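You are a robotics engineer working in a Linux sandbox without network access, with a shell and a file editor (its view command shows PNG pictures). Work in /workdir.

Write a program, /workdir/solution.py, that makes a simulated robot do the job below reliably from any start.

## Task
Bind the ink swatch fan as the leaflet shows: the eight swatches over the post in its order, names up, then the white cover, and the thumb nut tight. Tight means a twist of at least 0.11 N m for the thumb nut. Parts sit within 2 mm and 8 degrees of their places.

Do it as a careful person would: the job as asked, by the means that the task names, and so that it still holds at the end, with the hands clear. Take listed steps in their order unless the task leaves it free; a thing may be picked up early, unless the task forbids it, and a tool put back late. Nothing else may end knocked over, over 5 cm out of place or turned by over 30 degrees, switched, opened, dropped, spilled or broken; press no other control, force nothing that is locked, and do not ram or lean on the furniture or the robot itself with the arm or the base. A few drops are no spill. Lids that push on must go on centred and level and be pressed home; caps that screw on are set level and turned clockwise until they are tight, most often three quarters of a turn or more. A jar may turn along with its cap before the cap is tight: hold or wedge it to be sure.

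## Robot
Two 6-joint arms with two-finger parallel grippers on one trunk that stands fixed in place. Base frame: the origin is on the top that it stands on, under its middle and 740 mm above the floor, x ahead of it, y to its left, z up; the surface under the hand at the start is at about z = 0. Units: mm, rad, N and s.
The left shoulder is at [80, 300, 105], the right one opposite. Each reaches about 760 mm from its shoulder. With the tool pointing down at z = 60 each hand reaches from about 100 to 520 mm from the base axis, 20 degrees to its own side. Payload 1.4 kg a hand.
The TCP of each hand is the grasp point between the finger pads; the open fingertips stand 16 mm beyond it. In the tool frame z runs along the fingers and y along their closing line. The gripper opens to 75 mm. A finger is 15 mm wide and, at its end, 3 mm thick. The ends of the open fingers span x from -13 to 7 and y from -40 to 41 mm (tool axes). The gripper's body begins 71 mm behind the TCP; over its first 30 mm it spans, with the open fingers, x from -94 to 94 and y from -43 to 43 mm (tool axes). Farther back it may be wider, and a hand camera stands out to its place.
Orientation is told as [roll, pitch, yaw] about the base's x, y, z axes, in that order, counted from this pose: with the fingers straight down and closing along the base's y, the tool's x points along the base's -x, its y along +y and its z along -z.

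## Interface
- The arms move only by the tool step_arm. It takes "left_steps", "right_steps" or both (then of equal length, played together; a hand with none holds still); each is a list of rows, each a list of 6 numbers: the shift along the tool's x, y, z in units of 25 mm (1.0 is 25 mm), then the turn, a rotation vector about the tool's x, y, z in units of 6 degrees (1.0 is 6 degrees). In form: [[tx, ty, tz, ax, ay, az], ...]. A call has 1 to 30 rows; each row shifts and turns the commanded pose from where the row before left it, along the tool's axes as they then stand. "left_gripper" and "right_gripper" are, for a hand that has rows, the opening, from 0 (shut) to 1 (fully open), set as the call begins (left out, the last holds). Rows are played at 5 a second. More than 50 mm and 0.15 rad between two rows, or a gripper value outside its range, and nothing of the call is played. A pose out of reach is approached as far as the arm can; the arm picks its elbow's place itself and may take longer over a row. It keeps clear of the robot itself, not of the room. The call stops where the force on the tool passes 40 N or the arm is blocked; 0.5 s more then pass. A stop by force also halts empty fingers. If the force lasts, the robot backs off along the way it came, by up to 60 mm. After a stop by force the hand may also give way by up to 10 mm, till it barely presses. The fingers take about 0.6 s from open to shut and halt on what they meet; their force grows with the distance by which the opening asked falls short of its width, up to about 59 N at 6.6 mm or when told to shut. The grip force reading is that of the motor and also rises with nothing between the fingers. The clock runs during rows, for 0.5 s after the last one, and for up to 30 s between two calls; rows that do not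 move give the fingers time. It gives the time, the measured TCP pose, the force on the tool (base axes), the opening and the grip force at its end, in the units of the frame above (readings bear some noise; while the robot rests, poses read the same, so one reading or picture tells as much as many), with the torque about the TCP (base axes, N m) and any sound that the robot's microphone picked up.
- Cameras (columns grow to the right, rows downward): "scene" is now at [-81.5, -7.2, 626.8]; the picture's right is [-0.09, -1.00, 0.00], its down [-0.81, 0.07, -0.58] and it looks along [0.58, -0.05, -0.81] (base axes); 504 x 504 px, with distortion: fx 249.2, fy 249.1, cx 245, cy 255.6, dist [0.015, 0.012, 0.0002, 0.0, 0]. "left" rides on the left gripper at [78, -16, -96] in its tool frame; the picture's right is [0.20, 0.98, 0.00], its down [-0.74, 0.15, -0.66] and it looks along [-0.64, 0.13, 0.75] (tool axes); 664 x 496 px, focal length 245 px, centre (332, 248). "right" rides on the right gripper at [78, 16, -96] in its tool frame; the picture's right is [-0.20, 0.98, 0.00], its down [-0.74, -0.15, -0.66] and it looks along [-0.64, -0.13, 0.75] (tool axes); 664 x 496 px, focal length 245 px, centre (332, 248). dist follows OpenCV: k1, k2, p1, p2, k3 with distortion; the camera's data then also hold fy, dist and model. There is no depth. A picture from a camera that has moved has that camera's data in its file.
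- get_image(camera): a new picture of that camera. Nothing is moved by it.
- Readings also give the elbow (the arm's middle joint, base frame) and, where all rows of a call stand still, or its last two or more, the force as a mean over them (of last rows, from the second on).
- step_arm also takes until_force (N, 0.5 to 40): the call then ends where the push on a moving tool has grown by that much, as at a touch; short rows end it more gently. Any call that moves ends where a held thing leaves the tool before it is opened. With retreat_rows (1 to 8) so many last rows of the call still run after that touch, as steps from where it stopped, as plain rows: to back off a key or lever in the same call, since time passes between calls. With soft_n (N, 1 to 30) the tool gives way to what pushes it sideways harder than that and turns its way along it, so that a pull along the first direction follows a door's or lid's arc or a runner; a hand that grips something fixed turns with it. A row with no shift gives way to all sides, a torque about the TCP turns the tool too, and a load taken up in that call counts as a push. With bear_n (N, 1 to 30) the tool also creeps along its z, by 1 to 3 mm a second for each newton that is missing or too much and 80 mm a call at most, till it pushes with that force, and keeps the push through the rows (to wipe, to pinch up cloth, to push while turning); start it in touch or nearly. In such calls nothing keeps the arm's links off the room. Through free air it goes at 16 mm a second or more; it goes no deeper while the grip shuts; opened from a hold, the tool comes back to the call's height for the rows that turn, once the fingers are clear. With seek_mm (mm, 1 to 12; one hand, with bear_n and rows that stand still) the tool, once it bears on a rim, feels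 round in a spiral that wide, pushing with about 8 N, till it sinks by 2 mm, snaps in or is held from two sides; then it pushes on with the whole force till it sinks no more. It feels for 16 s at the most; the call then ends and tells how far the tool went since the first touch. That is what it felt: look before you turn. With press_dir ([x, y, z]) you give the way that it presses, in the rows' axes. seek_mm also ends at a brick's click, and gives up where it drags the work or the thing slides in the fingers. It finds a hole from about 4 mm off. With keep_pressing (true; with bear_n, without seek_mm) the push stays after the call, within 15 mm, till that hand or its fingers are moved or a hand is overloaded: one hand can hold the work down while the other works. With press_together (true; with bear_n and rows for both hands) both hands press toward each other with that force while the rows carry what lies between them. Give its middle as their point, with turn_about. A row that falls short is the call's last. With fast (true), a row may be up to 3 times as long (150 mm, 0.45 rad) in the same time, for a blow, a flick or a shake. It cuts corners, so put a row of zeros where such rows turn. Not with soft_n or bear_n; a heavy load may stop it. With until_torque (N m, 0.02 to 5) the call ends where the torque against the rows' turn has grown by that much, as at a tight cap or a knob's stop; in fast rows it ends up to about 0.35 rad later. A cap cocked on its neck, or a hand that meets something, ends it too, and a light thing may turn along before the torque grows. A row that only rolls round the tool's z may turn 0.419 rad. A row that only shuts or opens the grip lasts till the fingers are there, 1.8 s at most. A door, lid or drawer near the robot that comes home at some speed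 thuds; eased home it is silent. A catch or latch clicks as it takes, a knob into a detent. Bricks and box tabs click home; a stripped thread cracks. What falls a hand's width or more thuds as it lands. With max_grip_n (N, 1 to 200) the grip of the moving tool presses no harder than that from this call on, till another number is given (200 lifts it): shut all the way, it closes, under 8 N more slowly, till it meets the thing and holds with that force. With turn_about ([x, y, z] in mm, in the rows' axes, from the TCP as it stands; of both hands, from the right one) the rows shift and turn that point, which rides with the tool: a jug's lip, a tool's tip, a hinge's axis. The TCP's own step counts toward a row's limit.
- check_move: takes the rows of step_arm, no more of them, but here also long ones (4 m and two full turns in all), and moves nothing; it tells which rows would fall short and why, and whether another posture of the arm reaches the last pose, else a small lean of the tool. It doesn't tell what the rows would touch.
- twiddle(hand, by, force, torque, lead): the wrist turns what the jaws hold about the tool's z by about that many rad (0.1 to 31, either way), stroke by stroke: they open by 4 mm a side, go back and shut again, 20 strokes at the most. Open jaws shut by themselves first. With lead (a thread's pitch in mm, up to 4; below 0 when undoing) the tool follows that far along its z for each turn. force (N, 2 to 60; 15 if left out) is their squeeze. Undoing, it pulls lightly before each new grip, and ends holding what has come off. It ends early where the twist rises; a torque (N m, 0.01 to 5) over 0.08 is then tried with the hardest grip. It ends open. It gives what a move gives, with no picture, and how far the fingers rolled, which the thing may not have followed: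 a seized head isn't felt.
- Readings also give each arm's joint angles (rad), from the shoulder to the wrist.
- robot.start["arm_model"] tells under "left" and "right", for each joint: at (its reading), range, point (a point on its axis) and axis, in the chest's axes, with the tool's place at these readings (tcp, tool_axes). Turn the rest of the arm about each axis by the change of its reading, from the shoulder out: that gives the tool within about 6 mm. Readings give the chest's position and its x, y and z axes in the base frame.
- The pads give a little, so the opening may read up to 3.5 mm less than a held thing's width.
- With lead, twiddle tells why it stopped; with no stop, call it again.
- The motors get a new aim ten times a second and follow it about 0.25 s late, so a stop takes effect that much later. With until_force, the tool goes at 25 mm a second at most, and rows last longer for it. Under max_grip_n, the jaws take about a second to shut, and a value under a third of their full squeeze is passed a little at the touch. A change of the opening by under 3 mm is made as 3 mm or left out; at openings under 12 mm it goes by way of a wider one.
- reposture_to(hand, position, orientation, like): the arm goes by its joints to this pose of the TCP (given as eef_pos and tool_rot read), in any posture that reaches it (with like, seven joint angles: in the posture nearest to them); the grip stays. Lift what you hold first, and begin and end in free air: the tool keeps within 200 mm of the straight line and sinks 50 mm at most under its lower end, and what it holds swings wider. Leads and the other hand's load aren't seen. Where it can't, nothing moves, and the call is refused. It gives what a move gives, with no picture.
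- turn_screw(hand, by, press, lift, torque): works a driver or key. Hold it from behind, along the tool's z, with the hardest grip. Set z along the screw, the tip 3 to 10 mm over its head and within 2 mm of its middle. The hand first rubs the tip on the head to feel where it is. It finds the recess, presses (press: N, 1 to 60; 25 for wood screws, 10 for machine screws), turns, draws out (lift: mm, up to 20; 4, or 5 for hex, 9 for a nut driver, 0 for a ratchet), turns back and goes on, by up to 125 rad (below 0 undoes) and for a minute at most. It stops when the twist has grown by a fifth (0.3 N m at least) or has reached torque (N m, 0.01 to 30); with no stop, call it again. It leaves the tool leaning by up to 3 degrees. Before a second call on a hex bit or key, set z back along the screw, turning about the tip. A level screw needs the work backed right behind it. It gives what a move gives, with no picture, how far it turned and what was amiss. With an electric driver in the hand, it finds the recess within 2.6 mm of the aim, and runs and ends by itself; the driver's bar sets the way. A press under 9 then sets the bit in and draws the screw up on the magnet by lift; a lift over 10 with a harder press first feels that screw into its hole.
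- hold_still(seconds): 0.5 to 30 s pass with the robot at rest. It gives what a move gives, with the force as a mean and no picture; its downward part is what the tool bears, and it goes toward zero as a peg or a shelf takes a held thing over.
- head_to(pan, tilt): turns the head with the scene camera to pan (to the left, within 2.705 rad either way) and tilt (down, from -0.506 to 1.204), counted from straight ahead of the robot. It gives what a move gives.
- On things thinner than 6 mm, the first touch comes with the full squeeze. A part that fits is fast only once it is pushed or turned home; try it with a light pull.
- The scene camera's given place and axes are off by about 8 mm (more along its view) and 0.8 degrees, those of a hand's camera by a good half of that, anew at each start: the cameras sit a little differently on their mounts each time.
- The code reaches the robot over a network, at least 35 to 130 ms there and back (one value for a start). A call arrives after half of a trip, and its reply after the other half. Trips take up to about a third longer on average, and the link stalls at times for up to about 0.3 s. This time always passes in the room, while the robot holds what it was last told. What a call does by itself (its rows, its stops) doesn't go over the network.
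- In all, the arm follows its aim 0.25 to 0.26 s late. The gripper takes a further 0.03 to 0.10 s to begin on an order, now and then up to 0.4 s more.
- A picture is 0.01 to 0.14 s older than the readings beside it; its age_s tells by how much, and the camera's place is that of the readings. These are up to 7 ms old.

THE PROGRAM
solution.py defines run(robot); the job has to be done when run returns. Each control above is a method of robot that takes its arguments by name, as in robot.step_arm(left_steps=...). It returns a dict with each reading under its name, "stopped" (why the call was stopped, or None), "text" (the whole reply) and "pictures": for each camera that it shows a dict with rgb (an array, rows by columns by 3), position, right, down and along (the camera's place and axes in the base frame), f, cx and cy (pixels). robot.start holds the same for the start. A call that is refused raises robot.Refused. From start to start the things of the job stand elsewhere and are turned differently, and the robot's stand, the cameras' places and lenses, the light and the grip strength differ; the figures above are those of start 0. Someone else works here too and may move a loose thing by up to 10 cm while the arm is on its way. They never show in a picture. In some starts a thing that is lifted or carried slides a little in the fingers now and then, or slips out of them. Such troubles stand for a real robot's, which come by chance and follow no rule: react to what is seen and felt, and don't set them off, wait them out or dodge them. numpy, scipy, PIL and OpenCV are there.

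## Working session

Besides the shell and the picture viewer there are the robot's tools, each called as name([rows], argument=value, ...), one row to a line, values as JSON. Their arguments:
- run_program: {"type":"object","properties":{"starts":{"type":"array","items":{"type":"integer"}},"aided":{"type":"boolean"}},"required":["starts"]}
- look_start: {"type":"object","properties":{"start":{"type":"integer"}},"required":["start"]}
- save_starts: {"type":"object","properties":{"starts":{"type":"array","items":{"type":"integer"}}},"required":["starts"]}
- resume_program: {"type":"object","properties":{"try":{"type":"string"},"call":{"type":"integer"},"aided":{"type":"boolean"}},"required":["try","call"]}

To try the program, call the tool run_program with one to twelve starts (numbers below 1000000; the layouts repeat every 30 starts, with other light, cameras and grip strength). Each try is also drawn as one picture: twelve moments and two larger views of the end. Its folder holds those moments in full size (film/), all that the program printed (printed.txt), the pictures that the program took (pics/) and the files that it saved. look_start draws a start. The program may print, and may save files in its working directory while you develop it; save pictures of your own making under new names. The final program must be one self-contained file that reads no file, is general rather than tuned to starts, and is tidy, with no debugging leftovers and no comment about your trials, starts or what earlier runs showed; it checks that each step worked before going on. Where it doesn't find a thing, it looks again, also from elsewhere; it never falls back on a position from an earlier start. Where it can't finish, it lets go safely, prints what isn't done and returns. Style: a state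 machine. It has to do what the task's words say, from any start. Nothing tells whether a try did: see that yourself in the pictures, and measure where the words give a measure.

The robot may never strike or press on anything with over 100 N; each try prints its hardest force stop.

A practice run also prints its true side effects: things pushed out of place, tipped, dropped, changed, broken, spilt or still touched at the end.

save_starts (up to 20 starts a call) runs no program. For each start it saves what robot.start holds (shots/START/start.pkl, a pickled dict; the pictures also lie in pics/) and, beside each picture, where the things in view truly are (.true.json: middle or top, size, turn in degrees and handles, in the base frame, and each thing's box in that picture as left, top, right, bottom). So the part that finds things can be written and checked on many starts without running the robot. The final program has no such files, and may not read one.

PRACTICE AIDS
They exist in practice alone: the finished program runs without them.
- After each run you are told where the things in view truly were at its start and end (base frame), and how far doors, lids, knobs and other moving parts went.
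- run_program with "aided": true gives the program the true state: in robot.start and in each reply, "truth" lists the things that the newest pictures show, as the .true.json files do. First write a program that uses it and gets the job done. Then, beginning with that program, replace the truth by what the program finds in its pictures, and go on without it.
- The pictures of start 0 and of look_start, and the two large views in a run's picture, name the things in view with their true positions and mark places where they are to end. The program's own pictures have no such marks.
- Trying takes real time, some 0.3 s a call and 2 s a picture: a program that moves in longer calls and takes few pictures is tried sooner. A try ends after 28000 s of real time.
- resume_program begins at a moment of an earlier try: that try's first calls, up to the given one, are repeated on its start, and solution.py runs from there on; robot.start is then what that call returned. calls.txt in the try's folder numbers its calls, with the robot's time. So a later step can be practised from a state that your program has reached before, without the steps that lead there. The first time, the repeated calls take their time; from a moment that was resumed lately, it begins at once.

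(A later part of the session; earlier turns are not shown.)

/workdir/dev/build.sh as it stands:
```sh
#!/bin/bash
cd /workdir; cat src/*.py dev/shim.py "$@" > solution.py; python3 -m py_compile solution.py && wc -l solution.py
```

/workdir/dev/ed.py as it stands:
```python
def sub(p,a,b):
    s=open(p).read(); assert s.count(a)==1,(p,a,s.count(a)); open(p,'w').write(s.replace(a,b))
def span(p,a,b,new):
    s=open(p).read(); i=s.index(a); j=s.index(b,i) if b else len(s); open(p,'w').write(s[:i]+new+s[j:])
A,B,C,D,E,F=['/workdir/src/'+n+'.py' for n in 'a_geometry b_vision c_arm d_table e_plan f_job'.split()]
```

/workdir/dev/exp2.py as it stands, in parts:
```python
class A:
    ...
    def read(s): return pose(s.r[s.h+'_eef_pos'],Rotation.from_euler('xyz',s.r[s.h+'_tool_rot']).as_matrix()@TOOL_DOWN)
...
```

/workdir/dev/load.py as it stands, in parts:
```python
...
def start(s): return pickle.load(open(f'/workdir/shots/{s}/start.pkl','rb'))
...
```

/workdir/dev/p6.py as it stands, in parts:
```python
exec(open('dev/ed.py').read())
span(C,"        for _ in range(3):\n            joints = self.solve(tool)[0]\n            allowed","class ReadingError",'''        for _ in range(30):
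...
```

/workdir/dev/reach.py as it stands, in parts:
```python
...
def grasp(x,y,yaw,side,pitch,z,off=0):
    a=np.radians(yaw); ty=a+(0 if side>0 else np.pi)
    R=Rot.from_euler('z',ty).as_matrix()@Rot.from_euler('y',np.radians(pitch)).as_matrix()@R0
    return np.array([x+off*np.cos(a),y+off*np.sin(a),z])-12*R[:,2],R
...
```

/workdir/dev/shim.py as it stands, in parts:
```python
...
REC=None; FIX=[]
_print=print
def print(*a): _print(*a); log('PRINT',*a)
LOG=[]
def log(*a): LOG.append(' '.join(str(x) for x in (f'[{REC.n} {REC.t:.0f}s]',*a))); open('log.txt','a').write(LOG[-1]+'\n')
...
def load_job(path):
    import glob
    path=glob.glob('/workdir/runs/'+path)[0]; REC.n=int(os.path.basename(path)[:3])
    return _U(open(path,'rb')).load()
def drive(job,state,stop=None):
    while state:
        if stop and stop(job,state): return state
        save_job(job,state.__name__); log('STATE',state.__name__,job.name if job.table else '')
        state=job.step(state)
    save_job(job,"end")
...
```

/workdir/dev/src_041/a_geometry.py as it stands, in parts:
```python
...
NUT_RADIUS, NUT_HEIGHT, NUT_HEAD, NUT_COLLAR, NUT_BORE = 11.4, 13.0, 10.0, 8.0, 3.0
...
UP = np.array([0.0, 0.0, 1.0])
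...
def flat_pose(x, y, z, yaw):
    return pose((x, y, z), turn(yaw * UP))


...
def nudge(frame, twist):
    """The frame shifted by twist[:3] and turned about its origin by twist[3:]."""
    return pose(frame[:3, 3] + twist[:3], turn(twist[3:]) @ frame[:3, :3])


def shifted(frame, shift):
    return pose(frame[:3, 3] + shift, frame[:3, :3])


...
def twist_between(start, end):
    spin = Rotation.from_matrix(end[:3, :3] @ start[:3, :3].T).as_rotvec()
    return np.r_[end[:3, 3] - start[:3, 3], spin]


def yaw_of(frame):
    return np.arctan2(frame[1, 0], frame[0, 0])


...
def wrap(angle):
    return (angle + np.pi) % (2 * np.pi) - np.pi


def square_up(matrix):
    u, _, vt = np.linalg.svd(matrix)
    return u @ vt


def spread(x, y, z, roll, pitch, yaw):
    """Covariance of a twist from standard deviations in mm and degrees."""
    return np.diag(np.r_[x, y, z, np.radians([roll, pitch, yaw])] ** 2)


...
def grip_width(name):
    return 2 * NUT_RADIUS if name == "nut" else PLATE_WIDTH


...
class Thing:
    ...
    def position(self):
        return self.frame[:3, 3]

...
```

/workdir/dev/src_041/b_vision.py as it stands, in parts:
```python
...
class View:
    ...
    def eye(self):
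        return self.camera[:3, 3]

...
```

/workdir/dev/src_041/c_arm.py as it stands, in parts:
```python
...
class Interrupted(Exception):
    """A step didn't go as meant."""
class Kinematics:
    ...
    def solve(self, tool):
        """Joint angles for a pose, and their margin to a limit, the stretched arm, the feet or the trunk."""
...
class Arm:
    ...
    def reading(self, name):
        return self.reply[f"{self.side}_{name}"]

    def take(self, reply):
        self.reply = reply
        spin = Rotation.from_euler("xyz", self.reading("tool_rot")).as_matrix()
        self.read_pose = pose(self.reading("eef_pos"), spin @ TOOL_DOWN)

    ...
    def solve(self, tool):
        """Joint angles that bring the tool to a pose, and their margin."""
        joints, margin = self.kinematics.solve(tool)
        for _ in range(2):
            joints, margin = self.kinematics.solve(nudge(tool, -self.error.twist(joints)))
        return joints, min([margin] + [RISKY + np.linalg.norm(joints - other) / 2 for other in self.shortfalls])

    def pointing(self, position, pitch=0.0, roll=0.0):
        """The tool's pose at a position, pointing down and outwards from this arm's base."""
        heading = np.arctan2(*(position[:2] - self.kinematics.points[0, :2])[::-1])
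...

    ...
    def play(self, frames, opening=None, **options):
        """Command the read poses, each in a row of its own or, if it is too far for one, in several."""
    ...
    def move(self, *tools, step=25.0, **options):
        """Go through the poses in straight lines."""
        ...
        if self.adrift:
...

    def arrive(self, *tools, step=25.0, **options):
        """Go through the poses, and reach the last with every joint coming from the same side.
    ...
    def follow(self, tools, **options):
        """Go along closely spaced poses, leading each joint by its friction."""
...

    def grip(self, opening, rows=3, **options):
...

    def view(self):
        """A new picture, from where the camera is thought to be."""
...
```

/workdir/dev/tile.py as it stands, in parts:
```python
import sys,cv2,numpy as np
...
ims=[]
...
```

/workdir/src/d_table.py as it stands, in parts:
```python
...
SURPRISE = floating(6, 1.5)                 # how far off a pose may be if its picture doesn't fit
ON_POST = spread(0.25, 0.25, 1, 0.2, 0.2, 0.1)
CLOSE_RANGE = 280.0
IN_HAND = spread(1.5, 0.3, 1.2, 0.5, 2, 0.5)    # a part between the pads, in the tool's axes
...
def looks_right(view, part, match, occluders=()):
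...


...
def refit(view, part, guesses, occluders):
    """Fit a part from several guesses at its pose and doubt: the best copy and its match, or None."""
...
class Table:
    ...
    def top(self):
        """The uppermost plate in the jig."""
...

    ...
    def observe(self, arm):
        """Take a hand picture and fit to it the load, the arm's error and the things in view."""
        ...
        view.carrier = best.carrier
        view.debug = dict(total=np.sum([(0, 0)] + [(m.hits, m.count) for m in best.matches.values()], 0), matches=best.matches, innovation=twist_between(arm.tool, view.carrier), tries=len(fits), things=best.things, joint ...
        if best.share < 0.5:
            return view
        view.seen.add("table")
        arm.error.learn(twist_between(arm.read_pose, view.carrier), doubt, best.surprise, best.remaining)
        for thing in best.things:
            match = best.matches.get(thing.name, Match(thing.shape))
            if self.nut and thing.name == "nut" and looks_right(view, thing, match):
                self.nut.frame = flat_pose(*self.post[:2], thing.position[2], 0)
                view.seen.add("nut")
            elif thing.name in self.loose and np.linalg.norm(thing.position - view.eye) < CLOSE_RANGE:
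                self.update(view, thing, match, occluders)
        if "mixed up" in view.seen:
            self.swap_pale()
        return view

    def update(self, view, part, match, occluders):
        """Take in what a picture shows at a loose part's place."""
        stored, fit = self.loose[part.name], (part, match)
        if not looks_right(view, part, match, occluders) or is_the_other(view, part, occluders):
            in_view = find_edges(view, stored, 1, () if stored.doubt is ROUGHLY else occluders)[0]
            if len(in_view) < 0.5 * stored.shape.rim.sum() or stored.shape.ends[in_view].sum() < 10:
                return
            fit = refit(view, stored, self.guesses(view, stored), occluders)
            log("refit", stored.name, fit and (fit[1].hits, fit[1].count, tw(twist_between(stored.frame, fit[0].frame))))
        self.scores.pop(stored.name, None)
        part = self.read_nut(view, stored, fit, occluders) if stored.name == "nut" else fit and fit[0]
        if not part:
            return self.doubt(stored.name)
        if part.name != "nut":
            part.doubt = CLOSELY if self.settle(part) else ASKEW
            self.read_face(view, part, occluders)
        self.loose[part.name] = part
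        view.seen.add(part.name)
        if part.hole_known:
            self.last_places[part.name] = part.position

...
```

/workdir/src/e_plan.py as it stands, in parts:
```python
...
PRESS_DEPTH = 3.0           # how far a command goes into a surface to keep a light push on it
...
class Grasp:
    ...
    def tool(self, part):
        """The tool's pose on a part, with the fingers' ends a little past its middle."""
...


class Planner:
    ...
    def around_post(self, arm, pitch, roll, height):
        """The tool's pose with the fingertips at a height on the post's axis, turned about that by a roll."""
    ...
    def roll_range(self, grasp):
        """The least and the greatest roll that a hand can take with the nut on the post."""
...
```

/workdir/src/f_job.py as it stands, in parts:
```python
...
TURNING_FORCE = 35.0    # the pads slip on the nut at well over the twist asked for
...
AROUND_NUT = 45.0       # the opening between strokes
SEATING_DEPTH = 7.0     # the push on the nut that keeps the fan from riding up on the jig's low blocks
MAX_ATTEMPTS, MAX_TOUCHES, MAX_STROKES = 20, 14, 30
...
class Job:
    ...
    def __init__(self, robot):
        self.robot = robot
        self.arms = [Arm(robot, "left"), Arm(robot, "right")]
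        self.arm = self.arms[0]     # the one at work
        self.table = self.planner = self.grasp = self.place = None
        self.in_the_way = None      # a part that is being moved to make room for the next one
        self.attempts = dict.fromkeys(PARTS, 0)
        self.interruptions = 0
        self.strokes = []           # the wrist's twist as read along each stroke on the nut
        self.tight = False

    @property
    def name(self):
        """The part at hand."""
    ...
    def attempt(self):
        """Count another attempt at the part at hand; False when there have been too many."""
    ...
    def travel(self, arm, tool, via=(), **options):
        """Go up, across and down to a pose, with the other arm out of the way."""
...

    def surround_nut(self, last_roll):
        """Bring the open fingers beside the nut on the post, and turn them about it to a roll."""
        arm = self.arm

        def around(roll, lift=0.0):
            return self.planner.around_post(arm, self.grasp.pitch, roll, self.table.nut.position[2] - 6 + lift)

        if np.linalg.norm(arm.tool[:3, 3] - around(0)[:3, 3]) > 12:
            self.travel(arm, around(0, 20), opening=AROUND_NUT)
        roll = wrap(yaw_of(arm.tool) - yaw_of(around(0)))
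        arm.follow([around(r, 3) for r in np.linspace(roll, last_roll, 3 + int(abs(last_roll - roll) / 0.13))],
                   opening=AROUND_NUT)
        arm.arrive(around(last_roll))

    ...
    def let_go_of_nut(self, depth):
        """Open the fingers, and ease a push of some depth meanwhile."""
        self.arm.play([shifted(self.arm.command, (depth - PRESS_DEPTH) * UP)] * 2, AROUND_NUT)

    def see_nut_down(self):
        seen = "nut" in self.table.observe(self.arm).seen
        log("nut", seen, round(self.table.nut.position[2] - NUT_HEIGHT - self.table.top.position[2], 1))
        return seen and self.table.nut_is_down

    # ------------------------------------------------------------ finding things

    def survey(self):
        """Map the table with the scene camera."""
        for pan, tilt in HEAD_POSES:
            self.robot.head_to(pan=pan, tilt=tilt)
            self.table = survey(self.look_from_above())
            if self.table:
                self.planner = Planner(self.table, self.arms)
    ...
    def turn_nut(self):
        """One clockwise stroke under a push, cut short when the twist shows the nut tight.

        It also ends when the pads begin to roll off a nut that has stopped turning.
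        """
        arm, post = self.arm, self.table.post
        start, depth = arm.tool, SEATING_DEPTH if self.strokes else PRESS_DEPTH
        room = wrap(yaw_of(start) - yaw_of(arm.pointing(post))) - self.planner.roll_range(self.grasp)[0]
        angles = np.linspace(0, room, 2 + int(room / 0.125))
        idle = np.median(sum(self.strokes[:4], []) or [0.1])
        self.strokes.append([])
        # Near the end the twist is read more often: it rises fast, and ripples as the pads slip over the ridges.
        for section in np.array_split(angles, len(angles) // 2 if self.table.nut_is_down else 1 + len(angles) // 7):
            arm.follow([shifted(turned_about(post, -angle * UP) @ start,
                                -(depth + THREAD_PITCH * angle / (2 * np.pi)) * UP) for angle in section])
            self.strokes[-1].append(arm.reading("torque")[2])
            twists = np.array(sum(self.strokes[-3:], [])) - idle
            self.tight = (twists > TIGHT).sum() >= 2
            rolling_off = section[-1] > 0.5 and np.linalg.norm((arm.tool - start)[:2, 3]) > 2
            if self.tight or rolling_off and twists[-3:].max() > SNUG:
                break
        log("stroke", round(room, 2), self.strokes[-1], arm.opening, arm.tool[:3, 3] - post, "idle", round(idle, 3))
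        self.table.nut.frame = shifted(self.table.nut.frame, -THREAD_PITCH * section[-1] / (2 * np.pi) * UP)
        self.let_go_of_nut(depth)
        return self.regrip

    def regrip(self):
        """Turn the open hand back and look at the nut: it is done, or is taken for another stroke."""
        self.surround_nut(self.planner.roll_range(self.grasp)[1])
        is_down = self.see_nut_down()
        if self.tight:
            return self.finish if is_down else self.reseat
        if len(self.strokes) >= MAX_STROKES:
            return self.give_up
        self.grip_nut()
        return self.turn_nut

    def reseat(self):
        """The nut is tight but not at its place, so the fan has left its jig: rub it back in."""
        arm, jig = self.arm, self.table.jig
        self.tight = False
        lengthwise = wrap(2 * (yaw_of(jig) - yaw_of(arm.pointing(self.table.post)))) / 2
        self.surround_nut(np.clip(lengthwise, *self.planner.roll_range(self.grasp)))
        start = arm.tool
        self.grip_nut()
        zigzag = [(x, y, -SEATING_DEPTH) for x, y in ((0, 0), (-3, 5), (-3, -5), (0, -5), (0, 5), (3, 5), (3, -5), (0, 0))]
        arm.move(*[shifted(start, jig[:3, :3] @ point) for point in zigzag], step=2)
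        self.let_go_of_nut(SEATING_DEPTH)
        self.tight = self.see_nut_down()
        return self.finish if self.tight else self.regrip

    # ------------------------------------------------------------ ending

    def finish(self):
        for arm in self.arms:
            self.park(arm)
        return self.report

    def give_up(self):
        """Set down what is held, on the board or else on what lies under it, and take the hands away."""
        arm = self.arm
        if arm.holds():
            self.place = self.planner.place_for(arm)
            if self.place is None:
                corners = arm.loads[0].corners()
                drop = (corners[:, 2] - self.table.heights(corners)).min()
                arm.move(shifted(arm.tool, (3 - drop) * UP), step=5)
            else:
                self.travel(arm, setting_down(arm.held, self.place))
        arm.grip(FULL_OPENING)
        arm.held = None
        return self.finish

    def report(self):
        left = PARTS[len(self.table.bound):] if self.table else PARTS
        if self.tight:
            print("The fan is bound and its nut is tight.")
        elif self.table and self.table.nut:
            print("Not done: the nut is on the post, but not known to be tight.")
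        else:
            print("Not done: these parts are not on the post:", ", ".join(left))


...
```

resume_program(try="038_start126", call=420)

```text
start 126: the program ran to its end; ended at 951 s after 74 calls; force stops 0; side effects: none; picture: runs/043_start126/film.png
truly, at the start (base frame, mm): red swatch middle [302.0, 135.0, 20.0], turned 0.0 degrees; orange swatch middle [438.0, 135.0, 20.0], turned -180.0 degrees; yellow swatch middle [438.0, -185.0, 20.0], turned 0.0 degrees; green swatch middle [302.0, 275.0, 20.0], turned 0.0 degrees; blue swatch middle [302.0, -115.0, 20.0], turned -180.0 degrees; purple swatch middle [438.0, 275.0, 20.0], turned -180.0 degrees; brown swatch middle [438.0, -115.0, 20.0], turned 0.0 degrees; grey swatch middle [302.0, 205.0, 20.0], turned -180.0 degrees; fan front cover middle [438.0, 205.0, 21.0], turned 0.0 degrees; thumb nut middle [301.0, -27.0, 17.0], turned 52.0 degrees; fan back cover middle [370.0, 10.0, 32.0], turned -90.0 degrees; beige project board middle [370.0, 10.0, 23.0], turned -90.0 degrees; leaflet middle [633.0, 37.0, 133.0], turned -90.0 degrees; green t-shirt middle [571.0, 698.0, 34.0], its own corners (two of the hem, then the upper outer ends) [[539.0, 687.0, 13.0], [565.0, 680.0, 5.0], [629.0, 612.0, 5.0], [544.0, 798.0, 6.0]], the middle of its top edge [615.0, 715.0, 6.0], 21% lying open
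truly, at the end (base frame, mm): red swatch middle [370.0, 11.0, 21.0], turned -90.0 degrees; green swatch middle [369.0, 11.0, 27.0], turned -90.0 degrees; purple swatch middle [369.0, 11.0, 31.0], turned -90.0 degrees; fan front cover middle [369.0, 11.0, 37.0], turned -90.0 degrees; thumb nut middle [370.0, 55.0, 45.0], turned -46.0 degrees; folded red t-shirt middle [145.0, 705.0, 31.0], turned -89.0 degrees; folded red t-shirt middle [155.0, 709.0, 10.0], turned -91.0 degrees; green t-shirt middle [571.0, 698.0, 34.0], its own corners (two of the hem, then the upper outer ends) [[539.0, 687.0, 13.0], [565.0, 680.0, 5.0], [629.0, 612.0, 5.0], [544.0, 798.0, 6.0]], the middle of its top edge [615.0, 715.0, 6.0], 21% lying open; shirt basket middle [570.0, 700.0, 43.0], turned -90.0 degrees
59.1 [(58.7, 0.4), (58.9, 1.8), (58.6, 0.8), (59.0, -0.1), (60.3, -1.7)] [424 811s] stroke 3.6 [0.22, 0.33, 0.18, 0.4] 22.9 [ 3.16  0.09 12.96] idle 0.07
[428 816s] nut True -0.4
57.7 [(57.3, -0.2), (57.1, 0.3), (57.2, 0.4), (57.3, 0.0), (57.7, -0.5)] [433 822s] stroke 3.6 [0.16, 0.3, 0.19, 0.39] 22.9 [ 3.03  0.16 11.36] idle 0.07
[437 828s] nut True -0.5
57.2 [(57.1, -0.5), (56.9, 0.3), (56.7, 0.1), (57.2, 0.5), (56.8, -1.3)] [442 834s] stroke 3.6 [0.2, 0.3, 0.18, 0.38] 22.9 [ 3.27 -0.2  11.26] idle 0.07
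[446 839s] nut True -0.4
[449 847s] STATE regrip nut
[452 850s]    see l [ 0.3 -0.4  0.   0.1  0.2  0. ] n2 [187 251] boa60/60 blo12/12 bar45/57 cov20/60 nut50/62  
[452 850s] nut True 2.6
[452 850s] STATE reseat nut
[458 866s]    see l [-0.7  0.2 -0.4  0.2 -0.3 -0.1] n2 [224 331] boa63/63 blo42/57 bar30/54 cov74/95 nut15/62  
[458 866s] nut False 2.6
[458 866s] STATE regrip nut
[461 874s]    see l [-0.9  0.1  1.7 -0.2 -0.4 -0. ] n2 [184 260] boa61/61 blo2/15 bar44/60 cov49/62 nut28/62  
[461 874s] nut False 2.6
[464 880s] STATE regrip nut
[467 883s]    see l [ 1.3 -0.8  0.2  0.   0.3  0.1] n2 [205 259] boa60/60 blo14/14 bar52/61 cov24/62 nut55/62  
[467 883s] nut True 2.9
[467 883s] STATE reseat nut
[473 900s]    see l [ 0.1 -0.1 -0.2  0.  -0.1 -0. ] n2 [233 318] boa63/63 blo45/57 bar36/57 cov48/79 nut41/62  
[473 900s] nut True 1.0
[479 914s] STATE regrip nut
[482 918s]    see l [-0.6 -0.2  0.2  0.  -0.2 -0.1] n2 [175 253] boa60/60 blo6/14 bar52/58 cov27/59 nut30/62  
[482 918s] nut False 0.5
[482 918s] STATE reseat nut
[488 934s]    see l [-0.   0.2 -0.4  0.1 -0.1 -0. ] n2 [242 305] boa62/62 blo46/56 bar35/52 cov49/73 nut50/62  
[488 934s] nut True 0.4
real 535 cpu 4
```

```bash
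cd /workdir; python3 - <<'E'
exec(open('dev/ed.py').read())
sub(D,'''            if self.nut and thing.name == "nut" and looks_right(view, thing, match):
                self.nut.frame = flat_pose(*self.post[:2], thing.position[2], 0)
                view.seen.add("nut")
''','''            if self.nut and thing.name == "nut":
                self.gauge_nut(view, thing, match, occluders)
''')
sub(D,'''    def update(self, view, part, match, occluders):
''','''    def gauge_nut(self, view, nut, match, occluders):
        """Take in the height at which a picture shows the nut on the post."""
        fit = nut, match
        if not looks_right(view, nut, match):
            fit = refit(view, self.nut, [(shifted(self.nut.frame, by * UP), ON_POST) for by in (-3, 3)], occluders)
        if fit:
            self.nut.frame = flat_pose(*self.post[:2], fit[0].position[2], 0)
            view.seen.add("nut")

    def update(self, view, part, match, occluders):
''')
E
ls runs/042_start159/s | grep "^41"; cat > dev/e_tight.py <<'E'
def experiment(robot):
    global TIGHT,SEATING_DEPTH
    job=load_job('042_start159/s/414_turn_nut.pkl'); arm=job.arm; post=job.table.post
    offset=twist_between(arm.read_pose,arm.command); arm.take(robot.start); arm.command=nudge(arm.read_pose,offset)
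    _print(arm.tool[:3,3]-post,robot.start['left_width'])
    def fz(n): return [(c[2]['left_eef_pos'][2],c[2]['left_ft_force'][2]) for c in REC.calls[n:] if c[0]=='step_arm']
    TIGHT=5
    for depth in DEPTHS:
        SEATING_DEPTH=depth
        n=len(REC.calls); z=arm.reading('eef_pos')[2]; job.turn_nut(); _print(depth,z,fz(n),LOG[-1]); job.tight=True; job.strokes=job.strokes[:8]
        s=job.regrip(); _print(LOG[-2][-50:],LOG[-1])
        if s==job.reseat:
            SEATING_DEPTH=12; s=job.reseat(); _print('RESEAT',LOG[-2][-50:],LOG[-1])
        job.tight=False; job.regrip()
    job.let_go_of_nut(3); job.finish()
DEPTHS=(3,3,3,3,14,14,14,14)
E
dev/build.sh dev/e_tight.py
```

```text
410_regrip.pkl
414_turn_nut.pkl
417_recover.pkl
419_regrip.pkl
2305 solution.py
```

resume_program(try="041_start159", call=436)

```text
start 159: the program ran to its end; ended at 1056 s after 120 calls; force stops 0; side effects: none; picture: runs/044_start159/film.png
truly, at the start (base frame, mm): red swatch middle [252.0, 85.0, 20.0], turned 0.0 degrees; orange swatch middle [388.0, 85.0, 20.0], turned -180.0 degrees; yellow swatch middle [388.0, -235.0, 20.0], turned 0.0 degrees; green swatch middle [252.0, 225.0, 20.0], turned 0.0 degrees; blue swatch middle [252.0, -165.0, 20.0], turned -180.0 degrees; purple swatch middle [388.0, 225.0, 20.0], turned -180.0 degrees; brown swatch middle [388.0, -165.0, 20.0], turned 0.0 degrees; grey swatch middle [252.0, 155.0, 20.0], turned -180.0 degrees; fan front cover middle [388.0, 155.0, 21.0], turned 0.0 degrees; thumb nut middle [255.0, -83.0, 17.0], turned 175.0 degrees; fan back cover middle [320.0, -40.0, 32.0], turned -90.0 degrees; beige project board middle [320.0, -40.0, 23.0], turned -90.0 degrees; leaflet middle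 [585.0, -38.0, 133.0], turned -91.0 degrees; green t-shirt middle [521.0, 648.0, 34.0], its own corners (two of the hem, then the upper outer ends) [[489.0, 637.0, 13.0], [515.0, 630.0, 5.0], [579.0, 562.0, 5.0], [494.0, 748.0, 6.0]], the middle of its top edge [565.0, 665.0, 6.0], 21% lying open; shirt basket middle [520.0, 650.0, 43.0], turned -90.0 degrees
truly, at the end (base frame, mm): red swatch middle [320.0, -50.0, 23.0], turned -89.0 degrees; orange swatch middle [320.0, -50.0, 25.0], turned -89.0 degrees; yellow swatch middle [320.0, -50.0, 27.0], turned -89.0 degrees; green swatch middle [320.0, -49.0, 29.0], turned -89.0 degrees; blue swatch middle [320.0, -49.0, 31.0], turned -89.0 degrees; purple swatch middle [320.0, -50.0, 33.0], turned -89.0 degrees; fan front cover middle [319.0, -49.0, 39.0], turned -89.0 degrees; thumb nut middle [319.0, -4.0, 46.0], turned 44.0 degrees; folded red t-shirt middle [95.0, 655.0, 31.0], turned -89.0 degrees; folded red t-shirt middle [105.0, 659.0, 10.0], turned -91.0 degrees; green t-shirt middle [521.0, 648.0, 34.0], its own corners (two of the hem, then the upper outer ends) [[489.0, 637.0, 13.0], [515.0, 630.0, 5.0], [579.0, 562.0, 5.0], [494.0, 748.0, 6.0]], the middle of its top edge [565.0, 665.0, 6.0], 21% lying open; shirt basket middle [520.0, 650.0, 43.0], turned -90.0 degrees; fan back cover middle [320.0, -50.0, 34.0], turned -89.0 degrees; beige project board middle [320.0, -40.0, 23.0], turned -90.0 degrees
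[ 4.77 -1.71 16.15] 23.7
3 66.5 [(66.4, -2.0), (66.6, 1.0), (65.9, -0.8), (66.8, -0.7), (66.5, 0.5), (65.8, -0.4), (65.9, 0.1), (66.0, -0.4)] [421 847s] stroke 3.61 [0.12, 0.13, 0.16, 0.11, 0.28, 0.31, 0.37] 22.9 [ 5.38  0.24 17.58] idle 0.06
82] boa65/65 blo12/16 bar69/77 cov20/62 nut25/62   [425 854s] nut False 0.2
RESEAT 38] boa70/70 blo41/54 bar44/67 cov41/85 nut41/62   [432 872s] nut True 1.7
3 65.7 [(65.8, -2.7), (66.3, -0.6), (65.6, -1.6), (65.9, -1.5)] [439 886s] stroke 3.6 [0.26, 0.3, 0.39] 22.6 [ 8.42  1.34 16.17] idle 0.06
91] boa65/65 blo11/16 bar72/84 cov16/64 nut21/62   [443 891s] nut False 1.0
RESEAT 37] boa68/68 blo38/54 bar39/63 cov37/90 nut18/62   [450 909s] nut False 1.0
3 66.5 [(67.0, -1.2), (67.0, -1.0)] [455 921s] stroke 3.6 [0.19] 22.6 [17.21 -3.92 16.6 ] idle 0.06
6] boa69/69 blo12/16 bar86/100 cov26/69 nut17/62   [459 926s] nut False 4.6
RESEAT 09] boa69/69 blo47/53 bar45/64 cov52/61 nut51/62   [466 945s] nut True 2.7
3 64.5 [(64.8, 0.2), (64.5, -0.5), (64.6, 1.5), (62.9, -1.6)] [473 958s] stroke 3.6 [0.45, 0.24, 0.37] 22.9 [ 2.89 -0.76 14.97] idle 0.06
283] boa64/64 blo9/16 bar72/80 cov30/61 nut53/62   [477 964s] nut True 0.0
14 60.4 [(59.4, 3.2), (59.1, 0.7), (58.8, 1.3), (64.0, -0.1)] [484 973s] stroke 3.6 [0.4, 0.15, 0.46] 22.6 [ 2.5  -0.2   9.03] idle 0.06
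293] boa65/65 blo9/16 bar68/84 cov37/66 nut59/62   [488 978s] nut True -2.3
14 62.1 [(61.3, 4.7), (61.0, 1.9), (60.1, 1.2), (61.1, -2.0)] [495 987s] stroke 3.6 [0.47, 0.17, 0.33] 22.6 [ 1.82 -1.94 10.17] idle 0.06
75] boa63/63 blo10/14 bar58/71 cov33/65 nut59/62   [499 993s] nut True -2.4
14 59.9 [(59.2, 4.1), (58.7, 2.4), (58.7, 3.8), (63.7, -0.2)] [506 1002s] stroke 3.6 [0.36, 0.3, 0.48] 22.6 [ 2.15 -2.73  8.57] idle 0.06
88] boa63/63 blo10/16 bar43/84 cov36/63 nut55/62   [510 1007s] nut True -1.9
14 61.2 [(60.6, 3.6), (61.1, 4.1), (61.1, 5.0), (61.7, -2.5)] [517 1016s] stroke 3.6 [0.26, 0.35, 0.3] 22.9 [ 14.81 -11.3   10.39] idle 0.06
81] boa64/64 blo12/16 bar43/74 cov27/65 nut22/62   [521 1021s] nut False -1.6
RESEAT 31] boa67/67 blo47/53 bar38/61 cov37/88 nut23/62   [528 1039s] nut False -1.6
real 784 cpu 11
```

```bash
cd /workdir; P=runs/041_start159/pics; Q=$(ls runs/042_start159/pics/*_left.png | tail -3); python3 dev/tile.py view/t.png 4 3 $(for n in 442 453 463 474 484; do echo $P/${n}_left.png@280,150,410,270; done) $(for q in $Q; do echo $q@280,150,410,270; done); for n in 442 453 463 474 484; do python3 -c "
import json; d=json.load(open('$P/${n}_left.json')); print(d['position'],d['along'])"; done;  for q in $Q; do python3 -c "
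import json; d=json.load(open('$q'[:-3]+'json')); print(d['position'],d['along'])"; done
```

```text
[285.3, -71.8, 166.7] [0.2606, 0.5711, -0.7784]
[285.4, -71.7, 163.5] [0.2507, 0.5777, -0.7768]
[286.2, -72.7, 166.9] [0.256, 0.572, -0.7793]
[286.8, -72.2, 163.6] [0.2551, 0.5714, -0.78]
[292.0, -71.6, 168.8] [0.2401, 0.5666, -0.7883]
[286.7, -71.8, 163.9] [0.2489, 0.5762, -0.7784]
[286.6, -70.2, 164.1] [0.2561, 0.5708, -0.7801]
[284.2, -72.1, 168.7] [0.2642, 0.5642, -0.7822]
```

View /workdir/view/t.png

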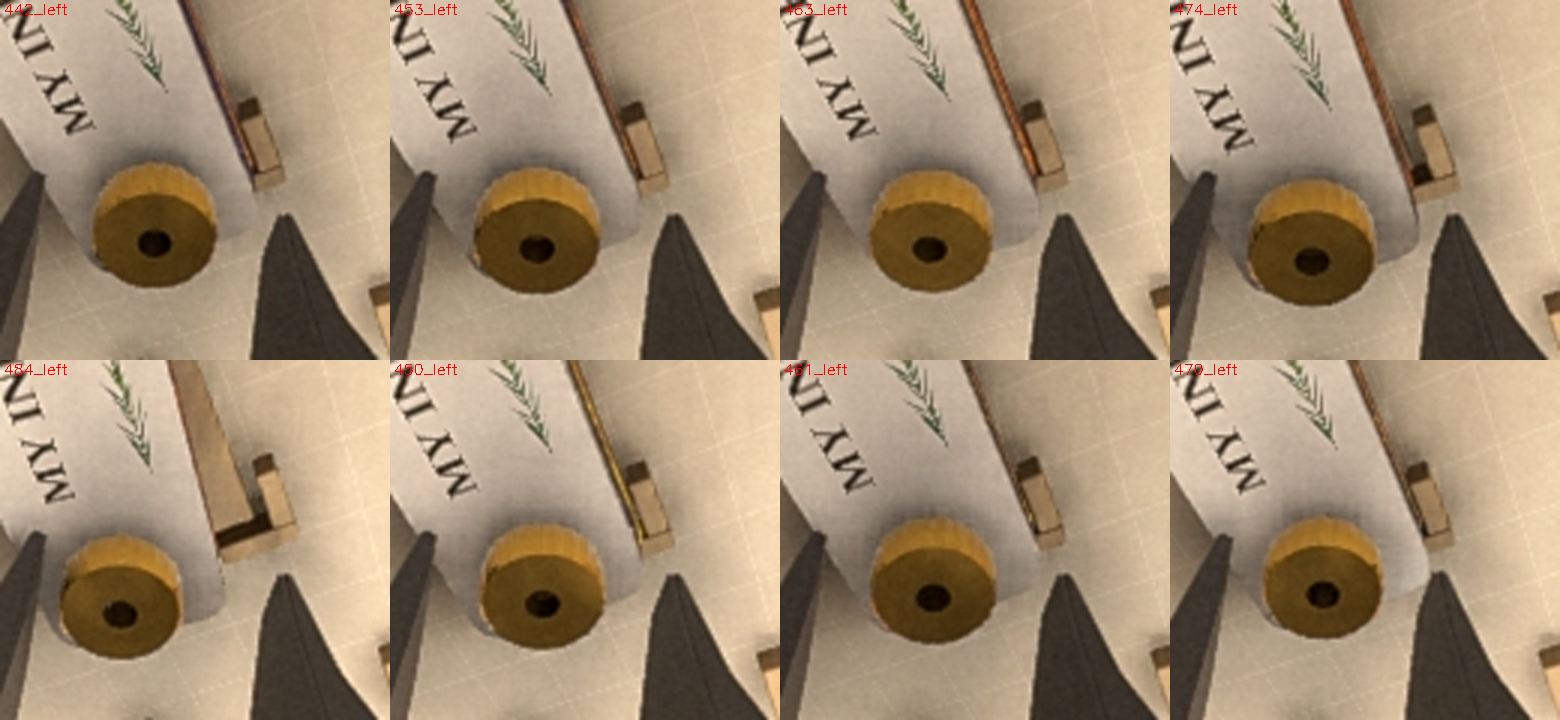

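```bash
cd /workdir; python3 - <<'E'
exec(open('dev/ed.py').read())
sub(D,'''            if self.nut and thing.name == "nut":
                self.gauge_nut(view, thing, match, occluders)
''','''            if self.nut and thing.name == "nut" and looks_right(view, thing, match):
                self.nut.frame = flat_pose(*self.post[:2], thing.position[2], 0)
                view.seen.add("nut")
''')
span(D,'    def gauge_nut(','    def update(','''    def sight_nut(self, view):
        """The line of sight to the nut, even if the post has moved: the eye and a direction; or None."""
        fit = "table" in view.seen and refit(view, self.nut, [(self.nut.frame, OFF_POST)], ())
        return (view.eye, fit[0].position - view.eye) if fit else None

''')
sub(D,'''ON_POST = spread(0.25, 0.25, 1, 0.2, 0.2, 0.1)
''','''ON_POST, OFF_POST = spread(0.25, 0.25, 1, 0.2, 0.2, 0.1), spread(7, 7, 2, 0.5, 0.5, 0.1)
''')
sub(A,'''def square_up(matrix):
''','''def crossing(lines):
    """The point nearest to some lines, each a point and a direction."""
    across = [np.eye(3) - np.outer(along, along) / (along @ along) for _, along in lines]
    return np.linalg.solve(sum(across), sum(plane @ point for plane, (point, _) in zip(across, lines)))


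def square_up(matrix):
''')
sub(F,'SEATING_DEPTH = 7.0     #','SEATING_DEPTH = 12.0    #')
span(F,'    def surround_nut(','    # ------------------------------------------------------------ finding things','''    def surround_nut(self, last_roll, shift=(0, 0, 0)):
        """Bring the open fingers beside the nut on the post, or a shift away from there, and turn them to a roll."""
        arm, height = self.arm, self.table.nut.position[2] - 6

        def around(roll, lift=0.0):
            return shifted(self.planner.around_post(arm, self.grasp.pitch, roll, height + lift), shift)

        if np.linalg.norm((arm.tool - around(0))[:2, 3]) > 20:
            self.travel(arm, around(0, 20), opening=AROUND_NUT)
        roll = wrap(yaw_of(arm.tool) - yaw_of(around(0)))
        arm.follow([around(r, 3) for r in np.linspace(roll, last_roll, 3 + int(abs(last_roll - roll) / 0.13))],
                   opening=AROUND_NUT)
        arm.arrive(around(last_roll))

    def grip_nut(self):
        self.arm.grip(0, rows=4, max_grip_n=TURNING_FORCE)
        if abs(self.arm.opening - grip_width("nut")) > 3:
            raise Interrupted("the nut isn't between the fingers")

    def let_go_of_nut(self, depth):
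        """Open the fingers, and then ease a push of some depth."""
        command = self.arm.command
        self.arm.play([command, shifted(command, (depth - PRESS_DEPTH) * UP)], AROUND_NUT)

''')
span(F,'        self.let_go_of_nut(depth)\n','    # ------------------------------------------------------------ ending','''        self.let_go_of_nut(depth)
        return self.inspect if self.tight else self.regrip

    def regrip(self):
        """Turn the open hand back, see how far down the nut is, and take it for another stroke."""
        self.tight = False
        if len(self.strokes) >= MAX_STROKES:
            return self.give_up
        self.surround_nut(self.planner.roll_range(self.grasp)[1])
        view = self.table.observe(self.arm)
        log("nut", "nut" in view.seen, round(self.table.nut.position[2] - NUT_HEIGHT - self.table.top.position[2], 1))
        if "nut" not in view.seen and self.table.sight_nut(view) and self.attempt():
            return self.inspect
        self.grip_nut()
        return self.turn_nut

    def inspect(self):
        """Sight the nut from two sides: the fan has to lie in its jig, and a tight nut on the cover."""
        table, lines = self.table, []
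        first, last = self.planner.roll_range(self.grasp)
        for roll in (last, last - 2, first, 0):
            self.surround_nut(roll, 12 * UP)
            lines += filter(None, [table.sight_nut(table.observe(self.arm))])
            if len(lines) == 2:
                break
        else:
            return self.regrip
        position = crossing(lines)
        table.nut.frame = flat_pose(*table.post[:2], position[2], 0)
        self.stray = position - table.nut.position
        log("inspect", self.stray[:2], round(position[2] - NUT_HEIGHT - table.top.position[2], 2))
        if np.linalg.norm(self.stray) > 1.8 or self.tight and not table.nut_is_down:
            return self.reseat if self.attempt() else self.regrip
        return self.finish if self.tight else self.regrip

    def reseat(self):
        """The fan has ridden up on the jig's blocks: take it by the nut and rub it about its place till it drops in."""
        arm, jig = self.arm, self.table.jig
        self.tight = False
        lengthwise = wrap(2 * (yaw_of(jig) - yaw_of(arm.pointing(self.table.post)))) / 2
        self.surround_nut(np.clip(lengthwise, *self.planner.roll_range(self.grasp)), self.stray)
        self.table.observe(arm)
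        self.surround_nut(np.clip(lengthwise, *self.planner.roll_range(self.grasp)), self.stray)
        home = shifted(arm.tool, -self.stray - SEATING_DEPTH * UP)
        self.grip_nut()
        rub = [(4 * np.cos(t), 4 * np.sin(6 * t), 0) for t in np.linspace(0, 2 * np.pi, 58)] + [(0, 0, 0)] * 2
        arm.follow([shifted(home, jig[:3, :3] @ point) for point in rub])
        self.let_go_of_nut(SEATING_DEPTH)
        return self.inspect

''')
sub(F,'''        self.tight = False

    @property''','''        self.tight = False
        self.stray = np.zeros(3)    # how far the post has been seen from its place

    @property''')
sub(F,'''        """Set down what is held, on the board or else on what lies under it, and take the hands away."""
        arm = self.arm
''','''        """Set down what is held, on the board or else on what lies under it, and take the hands away."""
        arm, self.tight = self.arm, False
''')
sub(F,'''            print("Not done: the nut is on the post, but not known to be tight.")''','''            print("Not done: the nut is on the post, but not known to be tight with the fan in its jig.")''')
E
cat > dev/e_tight.py <<'E'
def experiment(robot):
    job=load_job('042_start159/s/414_turn_nut.pkl'); arm=job.arm; post=job.table.post
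    offset=twist_between(arm.read_pose,arm.command); arm.take(robot.start); arm.command=nudge(arm.read_pose,offset)
    drive(job,job.turn_nut,lambda j,s:s==j.finish)
    for shift in ((-7,2,0),(6,-4,0)):
        job.regrip(); start=arm.tool; d=job.table.jig[:3,:3]@shift
        arm.move(shifted(start,12*UP),shifted(start,12*UP+1.3*d),shifted(start,1.3*d-5*UP),step=3)
        job.let_go_of_nut(3); job.tight=True; log('DISPLACED',shift)
        drive(job,job.inspect,lambda j,s:s==j.finish)
    job.finish()
    for l in LOG:
        if 'see' not in l: _print(l[:150])
E
dev/build.sh dev/e_tight.py
```

```text
2323 solution.py
```

resume_program(try="041_start159", call=436)

```text
start 159: the program ran to its end; ended at 2140 s after 570 calls; force stops 0; side effects: none; picture: runs/045_start159/film.png
truly, at the start (base frame, mm): red swatch middle [252.0, 85.0, 20.0], turned 0.0 degrees; orange swatch middle [388.0, 85.0, 20.0], turned -180.0 degrees; yellow swatch middle [388.0, -235.0, 20.0], turned 0.0 degrees; green swatch middle [252.0, 225.0, 20.0], turned 0.0 degrees; blue swatch middle [252.0, -165.0, 20.0], turned -180.0 degrees; purple swatch middle [388.0, 225.0, 20.0], turned -180.0 degrees; brown swatch middle [388.0, -165.0, 20.0], turned 0.0 degrees; grey swatch middle [252.0, 155.0, 20.0], turned -180.0 degrees; fan front cover middle [388.0, 155.0, 21.0], turned 0.0 degrees; thumb nut middle [255.0, -83.0, 17.0], turned 175.0 degrees; fan back cover middle [320.0, -40.0, 32.0], turned -90.0 degrees; beige project board middle [320.0, -40.0, 23.0], turned -90.0 degrees; leaflet middle [585.0, -38.0, 133.0], turned -91.0 degrees; green t-shirt middle [521.0, 648.0, 34.0], its own corners (two of the hem, then the upper outer ends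) [[489.0, 637.0, 13.0], [515.0, 630.0, 5.0], [579.0, 562.0, 5.0], [494.0, 748.0, 6.0]], the middle of its top edge [565.0, 665.0, 6.0], 21% lying open; shirt basket middle [520.0, 650.0, 43.0], turned -90.0 degrees
truly, at the end (base frame, mm): red swatch middle [323.0, -40.0, 23.0], turned -93.0 degrees; orange swatch middle [323.0, -40.0, 25.0], turned -93.0 degrees; yellow swatch middle [323.0, -40.0, 27.0], turned -93.0 degrees; green swatch middle [323.0, -40.0, 29.0], turned -93.0 degrees; blue swatch middle [322.0, -40.0, 31.0], turned -93.0 degrees; purple swatch middle [322.0, -40.0, 33.0], turned -93.0 degrees; brown swatch middle [322.0, -40.0, 35.0], turned -93.0 degrees; grey swatch middle [321.0, -40.0, 37.0], turned -93.0 degrees; fan front cover middle [321.0, -40.0, 39.0], turned -93.0 degrees; thumb nut middle [323.0, 5.0, 47.0], turned 48.0 degrees; folded red t-shirt middle [95.0, 655.0, 31.0], turned -89.0 degrees; folded red t-shirt middle [105.0, 659.0, 10.0], turned -91.0 degrees; green t-shirt middle [521.0, 648.0, 34.0], its own corners (two of the hem, then the upper outer ends) [[489.0, 637.0, 13.0], [515.0, 630.0, 5.0], [579.0, 562.0, 5.0], [494.0, 748.0, 6.0]], the middle of its top edge [565.0, 665.0, 6.0], 21% lying open; shirt basket middle [520.0, 650.0, 43.0], turned -90.0 degrees; fan back cover middle [322.0, -40.0, 34.0], turned -93.0 degrees; beige project board middle [320.0, -40.0, 23.0], turned -90.0 degrees
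0.04  0.11] 3.78
[750 1628s] STATE regrip nut
[753 1634s] nut True 2.9
[754 1637s] STATE turn_nut nut
[755 1640s] stroke 3.6 [0.16] 22.6 [ 7.64  1.49 16.56] idle 0.06
[756 1641s] STATE inspect nut
[762 1652s] inspect [ 0.93 -0.53] 3.19
[762 1652s] STATE reseat nut
[771 1676s] STATE inspect nut
[780 1696s] inspect [ 0.22 -0.55] 2.41
[780 1696s] STATE regrip nut
[783 1705s] nut True 2.4
[784 1708s] STATE turn_nut nut
[785 1710s] stroke 3.6 [0.18] 22.6 [ 8.01  1.41 15.54] idle 0.06
[786 1711s] STATE regrip nut
[789 1715s] nut True 3.0
[790 1718s] STATE turn_nut nut
[791 1720s] stroke 3.61 [0.31] 22.9 [ 4.28  0.17 14.74] idle 0.06
[792 1721s] STATE regrip nut
[795 1725s] nut True 3.7
[796 1728s] STATE turn_nut nut
[797 1730s] stroke 3.6 [0.3] 22.9 [ 3.39  0.07 16.09] idle 0.06
[798 1731s] STATE inspect nut
[810 1754s] inspect [ 1.18 -0.48] 3.94
[810 1754s] STATE reseat nut
[819 1780s] STATE inspect nut
[828 1799s] inspect [ 2.13 -0.84] 2.59
[828 1799s] STATE reseat nut
[837 1825s] STATE inspect nut
[843 1839s] inspect [ 0.78 -0.22] 3.37
[843 1839s] STATE regrip nut
[846 1846s] nut True 3.4
[847 1848s] STATE turn_nut nut
[848 1850s] stroke 3.6 [0.3] 22.9 [ 2.45 -0.39 16.81] idle 0.06
[849 1851s] STATE inspect nut
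[858 1868s] inspect [ 1.98 -0.55] 3.22
[858 1868s] STATE reseat nut
[867 1893s] STATE inspect nut
[879 1919s] inspect [ 1.94 -0.48] 4.18
[879 1919s] STATE reseat nut
[888 1944s] STATE inspect nut
[897 1964s] inspect [ 1.88 -0.29] 3.11
[897 1964s] STATE reseat nut
[906 1989s] STATE inspect nut
[915 2009s] inspect [ 1.28 -0.49] 2.92
[915 2009s] STATE regrip nut
[918 2018s] nut True 3.3
[919 2021s] STATE turn_nut nut
[920 2023s] stroke 3.6 [0.3] 22.9 [ 4.75  0.25 14.83] idle 0.06
[921 2024s] PRINT turn_nut: the left hand fell short of its pose
[921 2024s] STATE give_up nut
[925 2029s] nut True 5.5
[928 2036s] DISPLACED (-7, 2, 0)
[928 2036s] STATE inspect nut
[940 2057s] STATE regrip nut
[943 2062s] nut True 1.3
[944 2065s] STATE turn_nut nut
[945 2067s] stroke 2.9 [0.27] 22.6 [ 0.97 -1.34 11.42] idle 0.06
[946 2068s] STATE inspect nut
[958 2090s] inspect [-0.1  -0.32] 0.86
[961 2095s] nut True 0.3
[964 2103s] DISPLACED (6, -4, 0)
[964 2103s] STATE inspect nut
[976 2124s] inspect [1.58 5.67] 4.04
[976 2124s] STATE regrip nut
[979 2129s] nut False 4.0
[980 2132s] STATE turn_nut nut
[981 2134s] stroke 2.91 [0.3] 22.6 [ 5.46 -2.85 13.26] idle 0.06
[982 2135s] PRINT turn_nut: the left hand fell short of its pose
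[982 2135s] STATE give_up nut
real 2912 cpu 56
```

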